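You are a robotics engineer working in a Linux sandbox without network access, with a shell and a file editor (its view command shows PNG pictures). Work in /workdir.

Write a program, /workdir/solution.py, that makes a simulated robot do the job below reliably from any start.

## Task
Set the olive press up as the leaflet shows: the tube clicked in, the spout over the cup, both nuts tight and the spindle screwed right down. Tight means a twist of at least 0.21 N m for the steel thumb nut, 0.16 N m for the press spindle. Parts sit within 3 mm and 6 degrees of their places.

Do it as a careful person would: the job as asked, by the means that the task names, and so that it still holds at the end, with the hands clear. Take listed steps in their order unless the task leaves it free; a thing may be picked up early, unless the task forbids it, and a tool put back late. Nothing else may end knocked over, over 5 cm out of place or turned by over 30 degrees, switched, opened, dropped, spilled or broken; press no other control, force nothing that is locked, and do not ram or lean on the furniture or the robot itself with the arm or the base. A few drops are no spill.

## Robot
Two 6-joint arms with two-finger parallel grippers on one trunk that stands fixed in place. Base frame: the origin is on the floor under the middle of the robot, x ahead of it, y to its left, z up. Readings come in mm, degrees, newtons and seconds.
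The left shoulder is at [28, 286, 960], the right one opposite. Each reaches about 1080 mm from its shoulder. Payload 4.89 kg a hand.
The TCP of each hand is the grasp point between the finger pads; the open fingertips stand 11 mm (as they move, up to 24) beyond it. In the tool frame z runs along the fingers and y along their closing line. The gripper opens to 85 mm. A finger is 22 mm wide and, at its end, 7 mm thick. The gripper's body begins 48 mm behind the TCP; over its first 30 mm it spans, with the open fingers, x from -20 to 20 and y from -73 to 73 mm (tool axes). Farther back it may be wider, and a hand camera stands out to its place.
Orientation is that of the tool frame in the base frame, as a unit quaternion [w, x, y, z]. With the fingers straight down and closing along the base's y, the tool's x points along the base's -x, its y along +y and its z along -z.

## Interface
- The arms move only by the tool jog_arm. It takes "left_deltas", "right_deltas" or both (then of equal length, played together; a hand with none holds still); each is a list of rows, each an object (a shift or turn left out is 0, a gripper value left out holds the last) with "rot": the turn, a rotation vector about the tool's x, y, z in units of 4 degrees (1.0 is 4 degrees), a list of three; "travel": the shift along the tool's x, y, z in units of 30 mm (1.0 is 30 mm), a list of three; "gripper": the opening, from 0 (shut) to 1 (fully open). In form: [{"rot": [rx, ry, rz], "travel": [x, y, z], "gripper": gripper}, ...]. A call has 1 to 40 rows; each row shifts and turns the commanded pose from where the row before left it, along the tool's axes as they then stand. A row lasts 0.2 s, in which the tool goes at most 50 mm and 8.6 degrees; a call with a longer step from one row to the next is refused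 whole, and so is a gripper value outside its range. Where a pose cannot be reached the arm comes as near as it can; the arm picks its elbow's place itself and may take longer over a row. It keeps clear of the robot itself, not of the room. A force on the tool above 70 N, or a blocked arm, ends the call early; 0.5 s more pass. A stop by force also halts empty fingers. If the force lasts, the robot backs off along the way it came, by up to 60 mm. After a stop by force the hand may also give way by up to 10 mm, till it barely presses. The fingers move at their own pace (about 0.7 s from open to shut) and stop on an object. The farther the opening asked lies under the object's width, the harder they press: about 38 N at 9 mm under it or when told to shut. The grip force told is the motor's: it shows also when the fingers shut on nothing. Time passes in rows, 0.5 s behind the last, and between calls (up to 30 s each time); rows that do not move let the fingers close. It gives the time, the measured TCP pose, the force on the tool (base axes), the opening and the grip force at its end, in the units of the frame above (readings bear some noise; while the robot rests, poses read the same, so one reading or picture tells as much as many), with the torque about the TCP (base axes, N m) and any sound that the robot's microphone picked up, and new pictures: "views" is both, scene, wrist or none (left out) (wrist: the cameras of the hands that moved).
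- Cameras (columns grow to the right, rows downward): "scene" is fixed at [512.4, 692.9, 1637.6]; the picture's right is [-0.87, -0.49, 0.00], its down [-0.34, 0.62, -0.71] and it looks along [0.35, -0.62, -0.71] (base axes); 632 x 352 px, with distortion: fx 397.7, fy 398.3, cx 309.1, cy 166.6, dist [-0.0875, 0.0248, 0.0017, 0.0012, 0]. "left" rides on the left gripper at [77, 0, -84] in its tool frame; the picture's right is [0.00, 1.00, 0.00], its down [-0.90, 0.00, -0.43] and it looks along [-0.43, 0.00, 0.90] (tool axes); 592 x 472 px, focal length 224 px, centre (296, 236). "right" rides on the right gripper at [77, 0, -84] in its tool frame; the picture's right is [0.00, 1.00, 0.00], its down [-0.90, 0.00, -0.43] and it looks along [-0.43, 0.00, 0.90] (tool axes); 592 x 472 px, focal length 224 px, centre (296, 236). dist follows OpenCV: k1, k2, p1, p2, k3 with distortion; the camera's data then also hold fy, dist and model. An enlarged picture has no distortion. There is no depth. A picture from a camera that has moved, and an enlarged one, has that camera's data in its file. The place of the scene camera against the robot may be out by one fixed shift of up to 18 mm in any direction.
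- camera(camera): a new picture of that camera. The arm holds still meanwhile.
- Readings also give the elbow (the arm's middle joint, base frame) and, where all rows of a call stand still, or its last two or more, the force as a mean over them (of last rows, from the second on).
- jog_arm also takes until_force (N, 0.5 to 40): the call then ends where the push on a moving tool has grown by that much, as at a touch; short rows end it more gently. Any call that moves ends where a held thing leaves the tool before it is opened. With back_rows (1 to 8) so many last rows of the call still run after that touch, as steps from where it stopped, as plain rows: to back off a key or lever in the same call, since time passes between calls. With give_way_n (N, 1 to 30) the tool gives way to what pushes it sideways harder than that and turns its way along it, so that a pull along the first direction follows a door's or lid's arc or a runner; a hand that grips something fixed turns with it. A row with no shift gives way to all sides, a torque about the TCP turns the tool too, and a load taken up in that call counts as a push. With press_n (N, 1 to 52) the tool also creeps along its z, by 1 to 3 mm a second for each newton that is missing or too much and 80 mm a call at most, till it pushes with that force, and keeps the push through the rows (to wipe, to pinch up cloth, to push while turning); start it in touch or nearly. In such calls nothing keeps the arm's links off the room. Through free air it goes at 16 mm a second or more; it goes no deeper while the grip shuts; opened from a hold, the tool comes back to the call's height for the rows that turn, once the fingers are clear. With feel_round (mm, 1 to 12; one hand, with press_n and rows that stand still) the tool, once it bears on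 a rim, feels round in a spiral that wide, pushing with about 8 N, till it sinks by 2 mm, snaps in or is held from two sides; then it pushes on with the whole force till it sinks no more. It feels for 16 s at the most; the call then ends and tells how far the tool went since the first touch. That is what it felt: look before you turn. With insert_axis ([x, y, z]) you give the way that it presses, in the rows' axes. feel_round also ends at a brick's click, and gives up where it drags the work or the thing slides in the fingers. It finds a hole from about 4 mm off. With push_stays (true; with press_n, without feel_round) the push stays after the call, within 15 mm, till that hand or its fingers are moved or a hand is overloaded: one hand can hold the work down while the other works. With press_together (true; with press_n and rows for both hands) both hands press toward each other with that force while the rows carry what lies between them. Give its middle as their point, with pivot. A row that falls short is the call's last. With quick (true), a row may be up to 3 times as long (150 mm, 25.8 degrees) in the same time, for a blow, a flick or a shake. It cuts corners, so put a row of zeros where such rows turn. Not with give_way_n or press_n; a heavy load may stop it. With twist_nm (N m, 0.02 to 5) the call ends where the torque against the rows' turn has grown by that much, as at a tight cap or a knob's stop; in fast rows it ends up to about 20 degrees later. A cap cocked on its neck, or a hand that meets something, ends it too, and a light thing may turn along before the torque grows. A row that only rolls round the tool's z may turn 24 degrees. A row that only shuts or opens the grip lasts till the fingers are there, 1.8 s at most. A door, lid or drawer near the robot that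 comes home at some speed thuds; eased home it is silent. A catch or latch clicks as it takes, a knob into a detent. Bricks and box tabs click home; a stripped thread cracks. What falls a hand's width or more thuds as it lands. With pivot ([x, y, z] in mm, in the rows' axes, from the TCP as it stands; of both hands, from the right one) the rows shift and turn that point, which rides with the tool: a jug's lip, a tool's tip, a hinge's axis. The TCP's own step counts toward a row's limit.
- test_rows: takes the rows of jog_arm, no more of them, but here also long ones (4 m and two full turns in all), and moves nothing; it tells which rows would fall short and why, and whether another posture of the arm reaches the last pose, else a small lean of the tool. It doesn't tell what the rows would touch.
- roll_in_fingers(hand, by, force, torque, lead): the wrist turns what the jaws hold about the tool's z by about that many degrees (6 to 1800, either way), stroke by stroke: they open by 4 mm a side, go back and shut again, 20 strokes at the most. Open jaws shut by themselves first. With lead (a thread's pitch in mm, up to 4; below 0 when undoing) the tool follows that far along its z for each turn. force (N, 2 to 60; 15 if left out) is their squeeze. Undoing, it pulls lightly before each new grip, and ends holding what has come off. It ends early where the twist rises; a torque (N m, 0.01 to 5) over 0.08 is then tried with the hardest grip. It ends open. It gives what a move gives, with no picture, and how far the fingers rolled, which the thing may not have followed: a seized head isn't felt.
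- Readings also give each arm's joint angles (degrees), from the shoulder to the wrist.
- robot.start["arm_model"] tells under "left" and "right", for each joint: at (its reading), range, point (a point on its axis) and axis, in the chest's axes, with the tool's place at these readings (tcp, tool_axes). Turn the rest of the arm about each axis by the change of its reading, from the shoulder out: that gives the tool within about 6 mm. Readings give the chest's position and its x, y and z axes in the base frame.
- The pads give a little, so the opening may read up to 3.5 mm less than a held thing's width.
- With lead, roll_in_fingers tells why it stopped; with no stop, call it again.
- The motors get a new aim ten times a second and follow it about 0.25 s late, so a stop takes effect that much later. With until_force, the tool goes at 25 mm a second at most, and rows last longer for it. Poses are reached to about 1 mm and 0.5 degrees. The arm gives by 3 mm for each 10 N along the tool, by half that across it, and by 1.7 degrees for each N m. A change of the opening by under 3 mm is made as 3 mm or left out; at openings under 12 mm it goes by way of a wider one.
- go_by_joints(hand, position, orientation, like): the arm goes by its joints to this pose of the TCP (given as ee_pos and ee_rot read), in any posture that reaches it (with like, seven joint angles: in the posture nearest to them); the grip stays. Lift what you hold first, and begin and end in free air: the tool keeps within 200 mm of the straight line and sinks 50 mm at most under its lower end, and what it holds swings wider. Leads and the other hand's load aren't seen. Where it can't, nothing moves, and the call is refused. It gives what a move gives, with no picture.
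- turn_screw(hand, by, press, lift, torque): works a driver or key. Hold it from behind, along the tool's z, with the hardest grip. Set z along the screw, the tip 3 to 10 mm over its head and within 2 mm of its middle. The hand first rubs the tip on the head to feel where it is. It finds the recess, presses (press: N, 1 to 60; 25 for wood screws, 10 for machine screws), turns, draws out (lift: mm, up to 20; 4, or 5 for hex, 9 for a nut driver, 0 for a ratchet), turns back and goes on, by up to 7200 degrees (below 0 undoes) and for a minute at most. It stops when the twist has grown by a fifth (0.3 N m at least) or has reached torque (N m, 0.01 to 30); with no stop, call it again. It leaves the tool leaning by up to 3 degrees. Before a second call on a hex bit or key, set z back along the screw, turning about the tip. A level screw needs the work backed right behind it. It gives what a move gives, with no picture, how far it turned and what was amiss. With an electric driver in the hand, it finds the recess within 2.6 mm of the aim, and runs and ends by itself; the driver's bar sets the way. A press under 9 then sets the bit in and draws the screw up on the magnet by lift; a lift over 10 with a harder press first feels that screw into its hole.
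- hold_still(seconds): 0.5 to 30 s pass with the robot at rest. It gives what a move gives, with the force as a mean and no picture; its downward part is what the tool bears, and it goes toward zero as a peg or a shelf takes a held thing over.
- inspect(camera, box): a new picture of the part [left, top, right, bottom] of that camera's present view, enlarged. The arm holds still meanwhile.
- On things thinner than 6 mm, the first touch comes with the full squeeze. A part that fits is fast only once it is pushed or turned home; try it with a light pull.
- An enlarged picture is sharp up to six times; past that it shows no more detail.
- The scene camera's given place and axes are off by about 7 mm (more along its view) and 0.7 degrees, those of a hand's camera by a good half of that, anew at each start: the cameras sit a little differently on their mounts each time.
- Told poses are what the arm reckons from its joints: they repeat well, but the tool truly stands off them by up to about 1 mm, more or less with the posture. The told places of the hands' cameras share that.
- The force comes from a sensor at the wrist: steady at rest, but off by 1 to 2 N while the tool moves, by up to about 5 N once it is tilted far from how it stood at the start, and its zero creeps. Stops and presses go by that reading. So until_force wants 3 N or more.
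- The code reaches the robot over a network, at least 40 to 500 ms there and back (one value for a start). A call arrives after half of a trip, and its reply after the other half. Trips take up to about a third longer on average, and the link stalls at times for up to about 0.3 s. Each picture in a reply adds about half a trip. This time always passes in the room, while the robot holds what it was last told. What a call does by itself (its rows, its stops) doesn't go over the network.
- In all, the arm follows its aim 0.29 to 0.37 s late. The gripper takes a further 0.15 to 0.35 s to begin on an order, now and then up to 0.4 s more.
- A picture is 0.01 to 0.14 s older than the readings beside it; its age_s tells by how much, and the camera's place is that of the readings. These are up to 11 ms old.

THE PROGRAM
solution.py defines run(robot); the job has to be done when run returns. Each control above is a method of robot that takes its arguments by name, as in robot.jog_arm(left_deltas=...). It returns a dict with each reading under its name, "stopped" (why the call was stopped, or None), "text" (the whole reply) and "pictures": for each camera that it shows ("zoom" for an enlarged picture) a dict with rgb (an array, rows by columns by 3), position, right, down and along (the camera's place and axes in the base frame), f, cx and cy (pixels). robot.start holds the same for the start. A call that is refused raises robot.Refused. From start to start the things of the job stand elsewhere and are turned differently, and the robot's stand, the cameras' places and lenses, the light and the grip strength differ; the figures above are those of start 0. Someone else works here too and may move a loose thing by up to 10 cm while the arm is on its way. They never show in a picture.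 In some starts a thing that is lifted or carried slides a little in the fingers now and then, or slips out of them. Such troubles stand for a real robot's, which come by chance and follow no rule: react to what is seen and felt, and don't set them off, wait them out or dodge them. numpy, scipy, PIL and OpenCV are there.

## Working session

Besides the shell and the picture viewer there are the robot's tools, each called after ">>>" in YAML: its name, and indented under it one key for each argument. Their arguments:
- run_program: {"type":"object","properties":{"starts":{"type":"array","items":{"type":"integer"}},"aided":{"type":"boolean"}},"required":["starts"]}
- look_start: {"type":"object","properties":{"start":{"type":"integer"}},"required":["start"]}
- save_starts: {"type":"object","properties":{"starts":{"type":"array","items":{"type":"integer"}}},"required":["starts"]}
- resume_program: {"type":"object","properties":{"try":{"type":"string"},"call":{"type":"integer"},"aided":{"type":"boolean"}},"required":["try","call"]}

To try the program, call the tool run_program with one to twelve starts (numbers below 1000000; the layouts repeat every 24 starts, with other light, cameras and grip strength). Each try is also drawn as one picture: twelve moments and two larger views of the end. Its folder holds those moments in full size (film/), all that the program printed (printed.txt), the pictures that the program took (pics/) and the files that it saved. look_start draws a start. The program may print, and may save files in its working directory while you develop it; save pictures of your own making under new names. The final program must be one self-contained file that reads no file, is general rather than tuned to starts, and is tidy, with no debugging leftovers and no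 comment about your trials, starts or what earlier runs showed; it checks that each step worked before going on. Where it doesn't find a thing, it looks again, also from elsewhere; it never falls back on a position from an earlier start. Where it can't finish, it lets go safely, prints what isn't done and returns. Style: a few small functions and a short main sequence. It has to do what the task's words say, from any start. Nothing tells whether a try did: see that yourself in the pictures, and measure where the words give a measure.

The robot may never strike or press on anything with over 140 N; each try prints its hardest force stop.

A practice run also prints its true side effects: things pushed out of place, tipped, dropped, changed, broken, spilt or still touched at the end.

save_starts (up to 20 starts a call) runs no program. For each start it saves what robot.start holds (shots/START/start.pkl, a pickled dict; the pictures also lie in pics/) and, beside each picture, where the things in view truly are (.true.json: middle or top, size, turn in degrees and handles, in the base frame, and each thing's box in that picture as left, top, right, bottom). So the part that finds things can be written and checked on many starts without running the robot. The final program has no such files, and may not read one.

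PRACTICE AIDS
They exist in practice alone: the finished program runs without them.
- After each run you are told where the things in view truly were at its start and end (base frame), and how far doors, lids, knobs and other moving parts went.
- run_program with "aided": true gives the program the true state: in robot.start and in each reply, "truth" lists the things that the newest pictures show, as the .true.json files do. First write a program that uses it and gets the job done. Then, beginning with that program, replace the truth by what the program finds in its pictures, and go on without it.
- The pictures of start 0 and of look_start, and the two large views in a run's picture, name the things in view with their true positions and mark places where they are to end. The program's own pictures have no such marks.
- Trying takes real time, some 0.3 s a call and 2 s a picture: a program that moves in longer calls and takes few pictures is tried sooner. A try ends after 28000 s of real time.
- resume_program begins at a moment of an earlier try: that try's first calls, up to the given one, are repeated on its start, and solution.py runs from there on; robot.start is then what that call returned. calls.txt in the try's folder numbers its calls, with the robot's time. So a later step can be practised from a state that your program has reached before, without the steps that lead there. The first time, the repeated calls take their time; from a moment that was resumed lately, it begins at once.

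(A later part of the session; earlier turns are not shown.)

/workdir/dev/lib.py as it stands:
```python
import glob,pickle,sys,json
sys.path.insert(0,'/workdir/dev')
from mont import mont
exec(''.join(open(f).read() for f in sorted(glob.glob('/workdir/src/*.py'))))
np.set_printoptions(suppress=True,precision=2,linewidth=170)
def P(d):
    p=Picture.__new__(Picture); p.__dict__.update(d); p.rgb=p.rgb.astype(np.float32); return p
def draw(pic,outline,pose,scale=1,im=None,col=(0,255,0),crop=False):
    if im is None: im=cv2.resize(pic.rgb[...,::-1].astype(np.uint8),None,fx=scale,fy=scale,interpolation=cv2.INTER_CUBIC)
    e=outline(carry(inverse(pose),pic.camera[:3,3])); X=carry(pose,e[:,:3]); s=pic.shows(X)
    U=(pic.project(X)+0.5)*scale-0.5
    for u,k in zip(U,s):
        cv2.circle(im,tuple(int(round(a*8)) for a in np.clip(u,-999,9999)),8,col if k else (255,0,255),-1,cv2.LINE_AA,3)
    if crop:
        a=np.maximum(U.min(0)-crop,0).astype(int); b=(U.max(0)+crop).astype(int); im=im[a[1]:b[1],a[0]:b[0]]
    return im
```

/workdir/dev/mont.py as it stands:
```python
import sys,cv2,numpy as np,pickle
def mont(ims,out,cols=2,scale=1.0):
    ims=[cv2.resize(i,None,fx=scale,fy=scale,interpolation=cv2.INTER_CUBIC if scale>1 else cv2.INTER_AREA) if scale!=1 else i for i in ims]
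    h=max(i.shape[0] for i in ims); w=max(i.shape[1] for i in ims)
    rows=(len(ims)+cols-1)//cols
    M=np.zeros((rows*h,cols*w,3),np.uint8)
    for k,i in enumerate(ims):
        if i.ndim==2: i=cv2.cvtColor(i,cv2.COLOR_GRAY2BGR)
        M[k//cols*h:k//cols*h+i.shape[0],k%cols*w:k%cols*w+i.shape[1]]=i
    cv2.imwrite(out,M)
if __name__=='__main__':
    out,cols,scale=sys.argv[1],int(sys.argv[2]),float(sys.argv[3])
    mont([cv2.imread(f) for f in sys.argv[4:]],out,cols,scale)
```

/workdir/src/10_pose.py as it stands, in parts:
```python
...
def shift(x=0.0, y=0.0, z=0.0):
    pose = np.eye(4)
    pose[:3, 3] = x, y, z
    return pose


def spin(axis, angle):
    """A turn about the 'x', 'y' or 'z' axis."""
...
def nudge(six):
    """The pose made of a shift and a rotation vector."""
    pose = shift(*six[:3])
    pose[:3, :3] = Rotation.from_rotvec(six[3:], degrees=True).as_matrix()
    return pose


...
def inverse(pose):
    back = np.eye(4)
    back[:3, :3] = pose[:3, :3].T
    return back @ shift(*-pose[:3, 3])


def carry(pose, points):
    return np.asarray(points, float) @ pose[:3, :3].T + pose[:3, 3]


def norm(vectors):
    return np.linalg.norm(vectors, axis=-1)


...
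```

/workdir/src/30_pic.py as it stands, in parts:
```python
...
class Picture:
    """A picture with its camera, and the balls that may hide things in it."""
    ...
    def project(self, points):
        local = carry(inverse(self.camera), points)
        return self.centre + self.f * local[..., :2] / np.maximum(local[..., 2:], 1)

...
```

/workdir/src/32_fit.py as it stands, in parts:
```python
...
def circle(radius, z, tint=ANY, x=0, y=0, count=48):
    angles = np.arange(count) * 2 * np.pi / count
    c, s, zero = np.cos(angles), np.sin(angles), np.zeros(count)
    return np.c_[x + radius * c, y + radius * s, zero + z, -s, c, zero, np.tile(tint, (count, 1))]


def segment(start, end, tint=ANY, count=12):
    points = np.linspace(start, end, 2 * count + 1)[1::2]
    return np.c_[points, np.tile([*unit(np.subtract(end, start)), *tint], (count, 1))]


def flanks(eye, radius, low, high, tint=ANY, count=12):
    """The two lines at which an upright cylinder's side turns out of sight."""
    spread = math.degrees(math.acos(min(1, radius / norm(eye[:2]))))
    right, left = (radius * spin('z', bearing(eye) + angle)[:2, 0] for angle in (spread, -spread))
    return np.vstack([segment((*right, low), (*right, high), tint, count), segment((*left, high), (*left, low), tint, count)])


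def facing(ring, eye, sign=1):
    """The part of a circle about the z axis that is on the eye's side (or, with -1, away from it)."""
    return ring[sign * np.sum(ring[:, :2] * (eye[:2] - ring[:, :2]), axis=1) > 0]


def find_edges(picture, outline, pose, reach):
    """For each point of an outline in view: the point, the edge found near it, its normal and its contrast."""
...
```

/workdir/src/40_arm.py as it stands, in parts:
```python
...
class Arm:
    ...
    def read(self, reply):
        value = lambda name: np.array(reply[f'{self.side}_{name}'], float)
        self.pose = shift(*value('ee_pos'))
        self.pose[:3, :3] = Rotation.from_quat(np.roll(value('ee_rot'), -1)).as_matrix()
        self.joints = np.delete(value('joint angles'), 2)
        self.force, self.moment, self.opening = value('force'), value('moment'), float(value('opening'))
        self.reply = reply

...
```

View /workdir/pics/a.png

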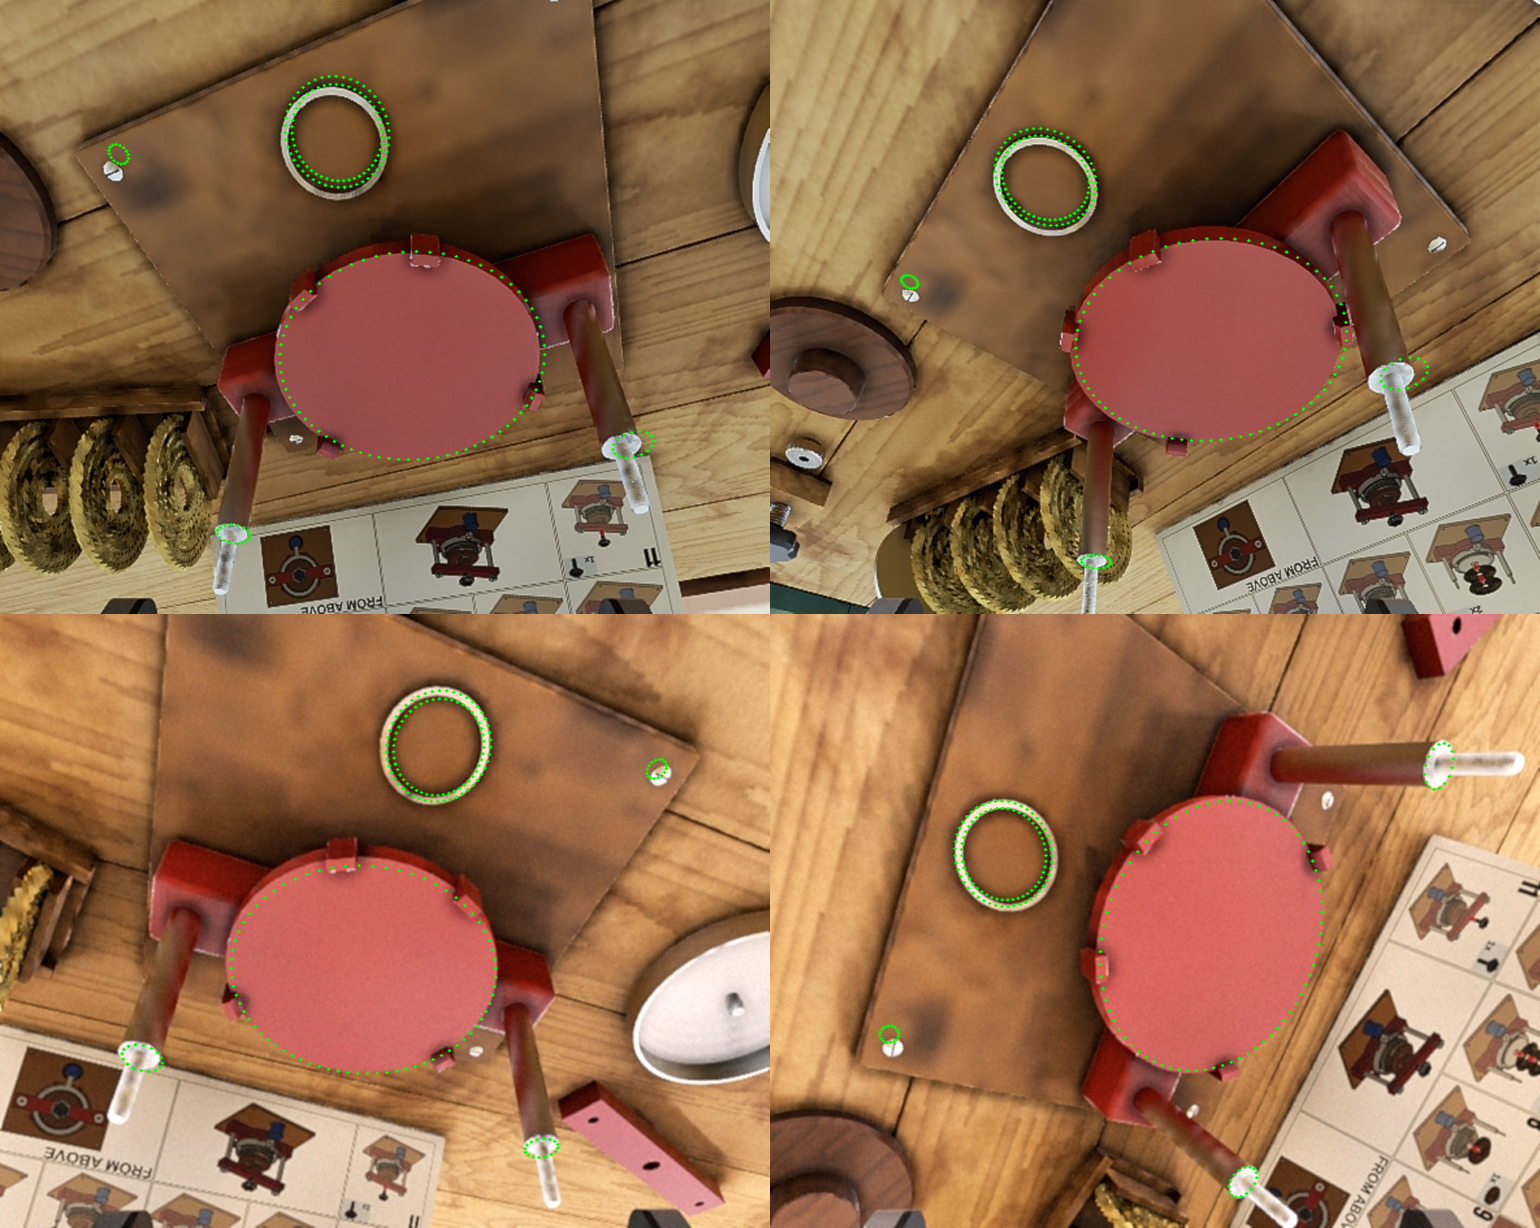

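```bash
cd /workdir; cat > dev/c1.py <<'E'
exec(open('/workdir/dev/lib.py').read())
names='plat_r plat_z ring_x ring_z ring_ri ring_ro scr_x scr_y scr_z scr_r post_y sh_z sh_r'.split()
D0=np.array([79,811,-119,756,23.5,27,-145,116,753,5,105,905,9.])
def model(D):
    a=dict(zip(names,D))
    return np.vstack([circle(a['plat_r'],a['plat_z'],(0.7,0,0.7),count=96),circle(a['ring_ro'],a['ring_z'],LIGHT,x=a['ring_x']),circle(a['ring_ri'],a['ring_z'],DARK,x=a['ring_x'])]
      +[circle(a['scr_r'],a['scr_z'],LIGHT,x=x,y=s*a['scr_y'],count=16) for x in (a['scr_x'],) for s in(1,-1)]
      +[circle(a['sh_r'],a['sh_z'],LIGHT,y=s*a['post_y'],count=16) for s in(1,-1)])
for st,y0 in((0,-50),(21,-50),(18,0)):
    d=pickle.load(open(f'runs/010_start{st}/cal.pkl','rb'))
    pics=[(int(k[0]=='r'),P(v)) for k,v in d.items() if 'over' not in k]
    x=np.r_[870,y0,0,np.zeros(12),D0]
    def place(x,h,p): return p.told@inverse(nudge(x[3+6*h:9+6*h]))@inverse(p.told)@shift(x[0],x[1])@spin('z',x[2])
    for it,reach in enumerate((10,8,5,3,2,1.5,1,1)):
        M=model(x[15:]); ms=[]
        for h,p in pics:
            pts,f,n,c=find_edges(p,lambda e:M,place(x,h,p),reach)
            idx=norm(pts[:,None]-M[:,:3]).argmin(1); ms.append((idx,f,n,c))
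        def miss(x):
            M=model(x[15:])
            return [np.sum((p.project(carry(place(x,h,p),M[i,:3]))-f)*n,1) for (h,p),(i,f,n,c) in zip(pics,ms)]
        w=np.concatenate([np.minimum(m[3]/.3,1) for m in ms])
        def cost(x):
            m=np.concatenate(miss(x)); return np.r_[w*m/(1+(3*m/reach)**2)**.45,(x[15:]-D0)*(30 if it<2 else 0.01)]
        x=least_squares(cost,x,max_nfev=15).x
    print(st,x[:3],x[3:9],x[9:15]); print(dict(zip(names,x[15:].round(2).tolist())))
    print([round(float(np.median(abs(m))),2) for m in miss(x)], np.percentile(np.concatenate([m[3] for m in ms]),[5,25,50,75]))
    pickle.dump(x,open(f'dev/cal{st}.pkl','wb'))
    if st==0:
        for h,p in pics: p.camera=p.told@nudge(x[3+6*h:9+6*h])
        pickle.dump([vars(p) for h,p in pics],open('dev/calpics0.pkl','wb'))
E
time python3 dev/c1.py
```

```text
0 [868.8  -51.16  -0.11] [ 2.09 -6.17 10.51 -0.25  0.02 -0.12] [-0.64 -4.33 17.82 -0.14 -0.06  0.43]
{'plat_r': 77.24, 'plat_z': 809.04, 'ring_x': -112.95, 'ring_z': 759.23, 'ring_ri': 23.5, 'ring_ro': 27.14, 'scr_x': -139.78, 'scr_y': 115.57, 'scr_z': 756.55, 'scr_r': 4.81, 'post_y': 101.53, 'sh_z': 899.4, 'sh_r': 8.68}
[0.22, 0.16, 0.36, 0.32, 0.22, 0.1, 0.18, 0.36, 0.14, 0.33, 0.51, 0.24] [0.22 1.29 2.29 3.33]
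21 [869.28 -50.67  -0.13] [-0.89 -6.05  9.53 -0.21  0.19 -0.22] [ 0.86 -3.11  7.58  0.42  0.2  -0.14]
{'plat_r': 77.42, 'plat_z': 809.95, 'ring_x': -113.12, 'ring_z': 759.6, 'ring_ri': 23.57, 'ring_ro': 27.35, 'scr_x': -140.12, 'scr_y': 116.2, 'scr_z': 756.73, 'scr_r': 4.96, 'post_y': 101.53, 'sh_z': 900.68, 'sh_r': 8.71}
[0.17, 0.18, 0.4, 0.36, 0.13, 0.35, 0.21, 0.44, 0.13, 0.23, 0.26, 0.35] [0.18 1.35 2.19 3.35]
18 [892.62  28.46  -0.34] [   1.2    49.56 -204.06   -0.6    -0.41    0.55] [   0.21   55.91 -197.24    0.33   -0.14   -0.18]
{'plat_r': 123.56, 'plat_z': 817.74, 'ring_x': -179.56, 'ring_z': 735.02, 'ring_ri': 37.67, 'ring_ro': 43.7, 'scr_x': -224.02, 'scr_y': 184.75, 'scr_z': 731.45, 'scr_r': 7.91, 'post_y': 161.79, 'sh_z': 962.35, 'sh_r': 14.56}
[0.27, 0.8, 0.22, 0.86, 0.18, 0.5, 0.43, 0.4, 0.24, 1.08, 0.38, 0.25] [0.2  1.11 1.95 2.91]
real	0m11.504s
user	0m21.952s
sys	0m0.217s
```

```bash
cd /workdir; sed -i 's/^D0=.*/D0=np.array([80,810,-117,758,24.3,28.2,-145,120,755,5,105,904,9.])/; s/(x\[15:\]-D0)\*(30 if it<2 else 0.01)\]/(x[15:]-D0)*(30 if it<2 else 0.01),(x[25]-105)*100]/' dev/c1.py; cat >> dev/c1.py <<'E'
    M=model(x[15:])
    for h,p in pics:
        T=place(x,h,p)
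        e,s=fit(lambda e:M,[p],lambda a,p:T@shift(0,0,800)@nudge(a)@shift(0,0,-800),[0.01]*6,(1.5,1))
        if st==0: print('   ',h,e,round(s,2))
E
python3 dev/c1.py
```

```text
0 [870.19 -51.22  -0.1 ] [ 2.09 -3.04 -1.26 -0.27  0.04 -0.13] [-0.66 -0.99  6.31 -0.13 -0.05  0.42]
{'plat_r': 79.9, 'plat_z': 809.27, 'ring_x': -116.83, 'ring_z': 757.77, 'ring_ri': 24.3, 'ring_ro': 28.08, 'scr_x': -144.58, 'scr_y': 119.53, 'scr_z': 755.03, 'scr_r': 4.98, 'post_y': 105.0, 'sh_z': 902.73, 'sh_r': 8.97}
[0.25, 0.19, 0.38, 0.38, 0.19, 0.13, 0.17, 0.35, 0.15, 0.31, 0.57, 0.22] [0.22 1.29 2.3  3.33]
    0 [-0.39  2.76 -0.83 -0.25 -0.18  0.09] 0.89
    0 [-2.33 -0.21 -1.43  0.16  0.03  0.35] 0.9
    0 [ 2.07  1.54  0.79 -0.28  0.19  0.  ] 0.88
    0 [-0.08  2.59 -0.52 -0.18 -0.42  0.16] 0.71
    0 [ 0.4   2.57 -0.43 -0.26 -0.21  0.16] 0.89
    0 [-0.37 -2.13 -0.62  0.1   0.39  0.33] 0.88
    1 [ 4.62  1.02 -4.24  0.36 -0.22 -0.4 ] 0.91
    1 [ 3.88 -2.55 -5.13 -0.07 -0.23 -0.71] 0.88
    1 [ 2.46  3.39 -5.15  0.29  0.33 -0.31] 0.92
    1 [ 5.75  1.9  -1.41  0.41 -0.15 -0.25] 0.63
    1 [ 3.2   3.56 -4.54  0.36  0.08 -0.28] 0.9
    1 [ 1.76 -2.03 -5.86 -0.23  0.04 -0.73] 0.89
21 [870.56 -50.69  -0.13] [-0.95 -2.69 -2.46 -0.2   0.19 -0.21] [ 0.96  0.35 -4.48  0.43  0.19 -0.14]
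{'plat_r': 80.07, 'plat_z': 810.36, 'ring_x': -117.0, 'ring_z': 758.27, 'ring_ri': 24.38, 'ring_ro': 28.3, 'scr_x': -144.93, 'scr_y': 120.19, 'scr_z': 755.31, 'scr_r': 5.13, 'post_y': 105.0, 'sh_z': 904.24, 'sh_r': 9.01}
[0.17, 0.18, 0.44, 0.42, 0.13, 0.32, 0.2, 0.47, 0.13, 0.24, 0.27, 0.38] [0.18 1.35 2.19 3.34]
18 [870.74   1.82  -0.13] [-0.58 -3.57 -7.51 -0.61 -0.2   0.78] [ 0.92  1.59 -4.39  0.36 -0.1  -0.48]
{'plat_r': 80.57, 'plat_z': 811.87, 'ring_x': -116.64, 'ring_z': 757.36, 'ring_ri': 24.51, 'ring_ro': 28.45, 'scr_x': -145.76, 'scr_y': 120.38, 'scr_z': 754.19, 'scr_r': 5.04, 'post_y': 105.0, 'sh_z': 906.28, 'sh_r': 9.43}
[0.28, 0.28, 0.27, 0.8, 0.2, 0.38, 0.19, 0.18, 0.27, 0.65, 0.27, 0.27] [0.19 1.08 1.92 2.89]
```

```bash
cd /workdir; cat > src/34_shapes.py <<'E'
# ---------------------------------------------------------------- the press and its parts
# The press's frame lies on the floor under its middle, with the cup's ring towards -x. A part's frame
# lies in the middle of its underside as it is to be fitted, with z up; the pan's spout is towards -x.

TABLE, BOARD, BED, SHOULDERS, STUD_TOPS = 740.0, 754.0, 810.0, 904.0, 940.0
POSTS, RING_X = (-105.0, 105.0), -117.0


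def press_outline(eye):
    return np.vstack([circle(80, BED, (0.7, 0, 0.7), count=96),
                      circle(28.3, BOARD + 4, LIGHT, RING_X), circle(24.3, BOARD + 4, DARK, RING_X),
                      *(circle(5, BOARD + 1, LIGHT, -145, y, 16) for y in (-120, 120)),
                      *(circle(9, SHOULDERS, LIGHT, 0, y, 16) for y in POSTS)])


E
cat > dev/c2.py <<'E'
exec(open('/workdir/dev/lib.py').read())
for st,y0 in((0,-50),(21,-50),(18,0)):
    d=pickle.load(open(f'runs/010_start{st}/cal.pkl','rb'))
    for side in('left','right'):
        pics=[P(v) for k,v in d.items() if 'over' not in k and side in k]
        place=lambda x,p: p.told@inverse(nudge(x[3:9]))@inverse(p.told)@shift(870+x[0],y0+x[1])@spin('z',x[2])
        x,s=fit(press_outline,pics,place,[0,0,0]+[.01]*6,(10,8,5,3,2,1.5,1,1))
        print(st,side,x,round(s,2))
        for p in pics:
            e,s=fit(press_outline,[p],lambda a,p:place(x,p)@shift(-40,0,810)@nudge(a)@shift(40,0,-810),[0.01]*6,(1.5,1))
            if st!=21: print('     ',e,round(s,2))
        for p in pics: p.camera=p.told@nudge(x[3:])
        pickle.dump(([vars(p) for p in pics],x),open(f'dev/cal_{st}_{side}.pkl','wb'))
E
python3 dev/c2.py
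```

```text
0 left [-0.2  -0.88 -0.13  2.11 -1.86 -3.16 -0.19  0.01 -0.02] 0.85
      [ 0.23  0.07 -0.05 -0.08 -0.07 -0.04] 0.89
      [-0.15  0.   -0.07 -0.03 -0.03 -0.05] 0.92
      [-0.13  0.29  0.07 -0.03 -0.03 -0.01] 0.88
      [ 0.22 -0.08  0.08  0.05 -0.08  0.03] 0.72
      [-0.14 -0.07  0.13 -0.06 -0.11  0.  ] 0.89
      [ 0.03 -0.08  0.04 -0.06  0.03 -0.01] 0.88
0 right [-0.15 -1.75 -0.29 -0.41  0.78  4.9   0.06 -0.1   0.43] 0.83
      [-0.17  0.12 -0.06 -0.03 -0.18 -0.03] 0.91
      [ 0.03 -0.22  0.01 -0.05 -0.18 -0.03] 0.88
      [ 0.2   0.12  0.04  0.01 -0.05  0.02] 0.93
      [ 0.12  0.42 -0.29  0.16  0.08  0.12] 0.67
      [-0.38 -0.2  -0.58 -0.01 -0.    0.07] 0.91
      [-0.23  0.04  0.41 -0.14 -0.23 -0.08] 0.89
21 left [ 0.38 -0.91 -0.21 -1.03 -2.16 -2.52 -0.1   0.19 -0.17] 0.85
21 right [ 1.17 -0.32 -0.02  0.39 -0.63 -3.19  0.33  0.28 -0.16] 0.84
18 left [ 0.38  0.88  0.04 -1.95 -2.13 -5.99 -0.35  0.19  0.11] 0.86
      [ 0.08  0.15  0.33  0.01 -0.07  0.02] 0.93
      [-0.03 -0.12  0.07 -0.04 -0.08 -0.01] 0.93
      [-0.2   0.04 -0.2   0.03 -0.09  0.01] 0.86
      [ 0.05  0.12 -0.07 -0.02 -0.1   0.03] 0.69
      [-0.05 -0.06  0.16  0.04 -0.05  0.01] 0.91
      [ 0.02  0.02 -0.24 -0.05 -0.04 -0.  ] 0.91
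18 right [ 2.06  2.08  0.03  1.53  0.98 -0.93  0.42 -0.28 -0.2 ] 0.81
      [-0.12  0.06  0.04  0.07 -0.25 -0.05] 0.9
      [-0.16  0.06 -0.14  0.08 -0.23  0.02] 0.9
      [ 0.04  0.13 -0.    0.23 -0.24  0.03] 0.91
      [ 0.66  0.21  0.62  0.17 -0.28  0.03] 0.73
      [-0.19  0.1  -0.4   0.11 -0.27 -0.03] 0.91
      [ 0.02 -0.17 -0.13  0.09 -0.15  0.01] 0.91
```

```bash
cd /workdir
cat >> src/34_shapes.py <<'E'
def cup_outline(eye):
    return np.vstack([circle(27, 46), circle(24, 46)])


def pan_outline(eye):
    rim = np.vstack([circle(75, 24, STEEL, count=90), circle(72, 24, count=90)])
    walls = [segment((-104, y, 16), (-78, y, 16), count=8) for y in (-10.5, -7.5, 7.5, 10.5)]
    return np.vstack([rim[(rim[:, 0] > 0) | (abs(rim[:, 1]) > 12)], *walls, circle(4, 19, count=12)])


def tube_outline(eye):
    return np.vstack([flanks(eye, 11, 0, 52), facing(circle(11, 0), eye), facing(circle(6.5, 62), eye, -1), circle(11, 53, count=16)])


def disc_outline(eye):
    return np.vstack([circle(60, 4), circle(13, 4, count=24)])


def mat_outline(eye):
    return np.vstack([circle(60, 5), circle(14, 5, count=24)])


def block_outline(eye):
    return np.vstack([circle(58, 12), circle(22, 36, count=32), facing(circle(58, 0), eye)])


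def beam_outline(eye):
    corners = [(-20, -125, 24), (20, -125, 24), (20, 125, 24), (-20, 125, 24)]
    sides = [segment(a, b, count=int(norm(np.subtract(a, b)) / 6)) for a, b in zip(corners, corners[1:] + corners[:1])]
    return np.vstack([*sides, circle(7, 24, DARK, count=20), *(circle(4.5, 24, DARK, 0, y, 16) for y in POSTS)])


def nut_outline(eye):
    return np.vstack([circle(14.5, 17, STEEL), circle(4, 17, DARK, count=24)])


def spindle_outline(eye):
    return np.vstack([flanks(eye, 7, 0, 50), circle(27.5, 71), circle(22, 71), facing(circle(27.5, 55), eye)])


E
cat > dev/g1.py <<'E'
exec(open('/workdir/dev/lib.py').read())
C={s:nudge(pickle.load(open(f'dev/cal_0_{s}.pkl','rb'))[1][3:]) for s in('left','right')}
def G(n,s): return Picture(pickle.load(open(f'runs/006_start0/{n}.pkl','rb'))[1],C[s],[])
def F(o,ps,T,stiff=(0,0,3,3,3,0.02),r=(6,4,2,1)):
    x,s=fit(o,ps,lambda a,p:T@nudge(a),stiff,r); T=T@nudge(x); print(o.__name__,T[:3,3],x,round(s,2)); return T
def D(p,o,T,w=520):
    im=draw(p,o,T,3,crop=60); k=w/max(im.shape[:2]); return cv2.resize(im,None,fx=k,fy=k,interpolation=cv2.INTER_AREA)
if __name__=='__main__':
    ims=[]
    ps=[G('pan_top','left'),G('pan_front','left')]; T=F(pan_outline,ps,shift(843,232,740)@spin('z',-7),r=(15,10,6,4,2,1)); ims+=[D(p,pan_outline,T) for p in ps]
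    p=G('tube_top','left'); T=shift(692,248,751)@spin('z',73)@spin('y',90)@shift(z=-31); ims.append(D(p,tube_outline,T))
    p=G('cup_front','left'); T=F(cup_outline,[p],shift(898,396,740)); ims.append(D(p,cup_outline,T))
    p=G('block_front','right'); T=F(block_outline,[p],shift(708,-277,740)); ims.append(D(p,block_outline,T))
    p=G('beam_top','left'); T=F(beam_outline,[p],shift(1030,297,740)@spin('z',66-90)); ims.append(D(p,beam_outline,T))
    ps=[G('small_top','right'),G('small_front','right')]; T=F(nut_outline,ps,shift(656,-437,740)); ims+=[D(ps[1],nut_outline,T)]
    T=shift(727,-472,745); ims+=[D(p,spindle_outline,T) for p in ps]
    mont(ims,'pics/a.png',3)
E
python3 dev/g1.py
```

```text
pan_outline [843.15 231.09 740.31] [ 0.26 -0.88  0.31  0.14 -0.01  0.06] 0.91
cup_outline [898.3  395.19 740.02] [ 0.3  -0.81  0.02  0.01 -0.04 -0.09] 0.91
block_outline [ 707.1  -278.57  740.  ] [-0.9  -1.57  0.    0.02 -0.03  0.82] 0.83
beam_outline [1029.28  296.08  739.99] [-0.28 -1.14 -0.01 -0.    0.01 -0.55] 0.53
nut_outline [ 655.7  -438.42  739.85] [-0.3  -1.42 -0.15 -0.    0.02 -0.03] 0.68
```

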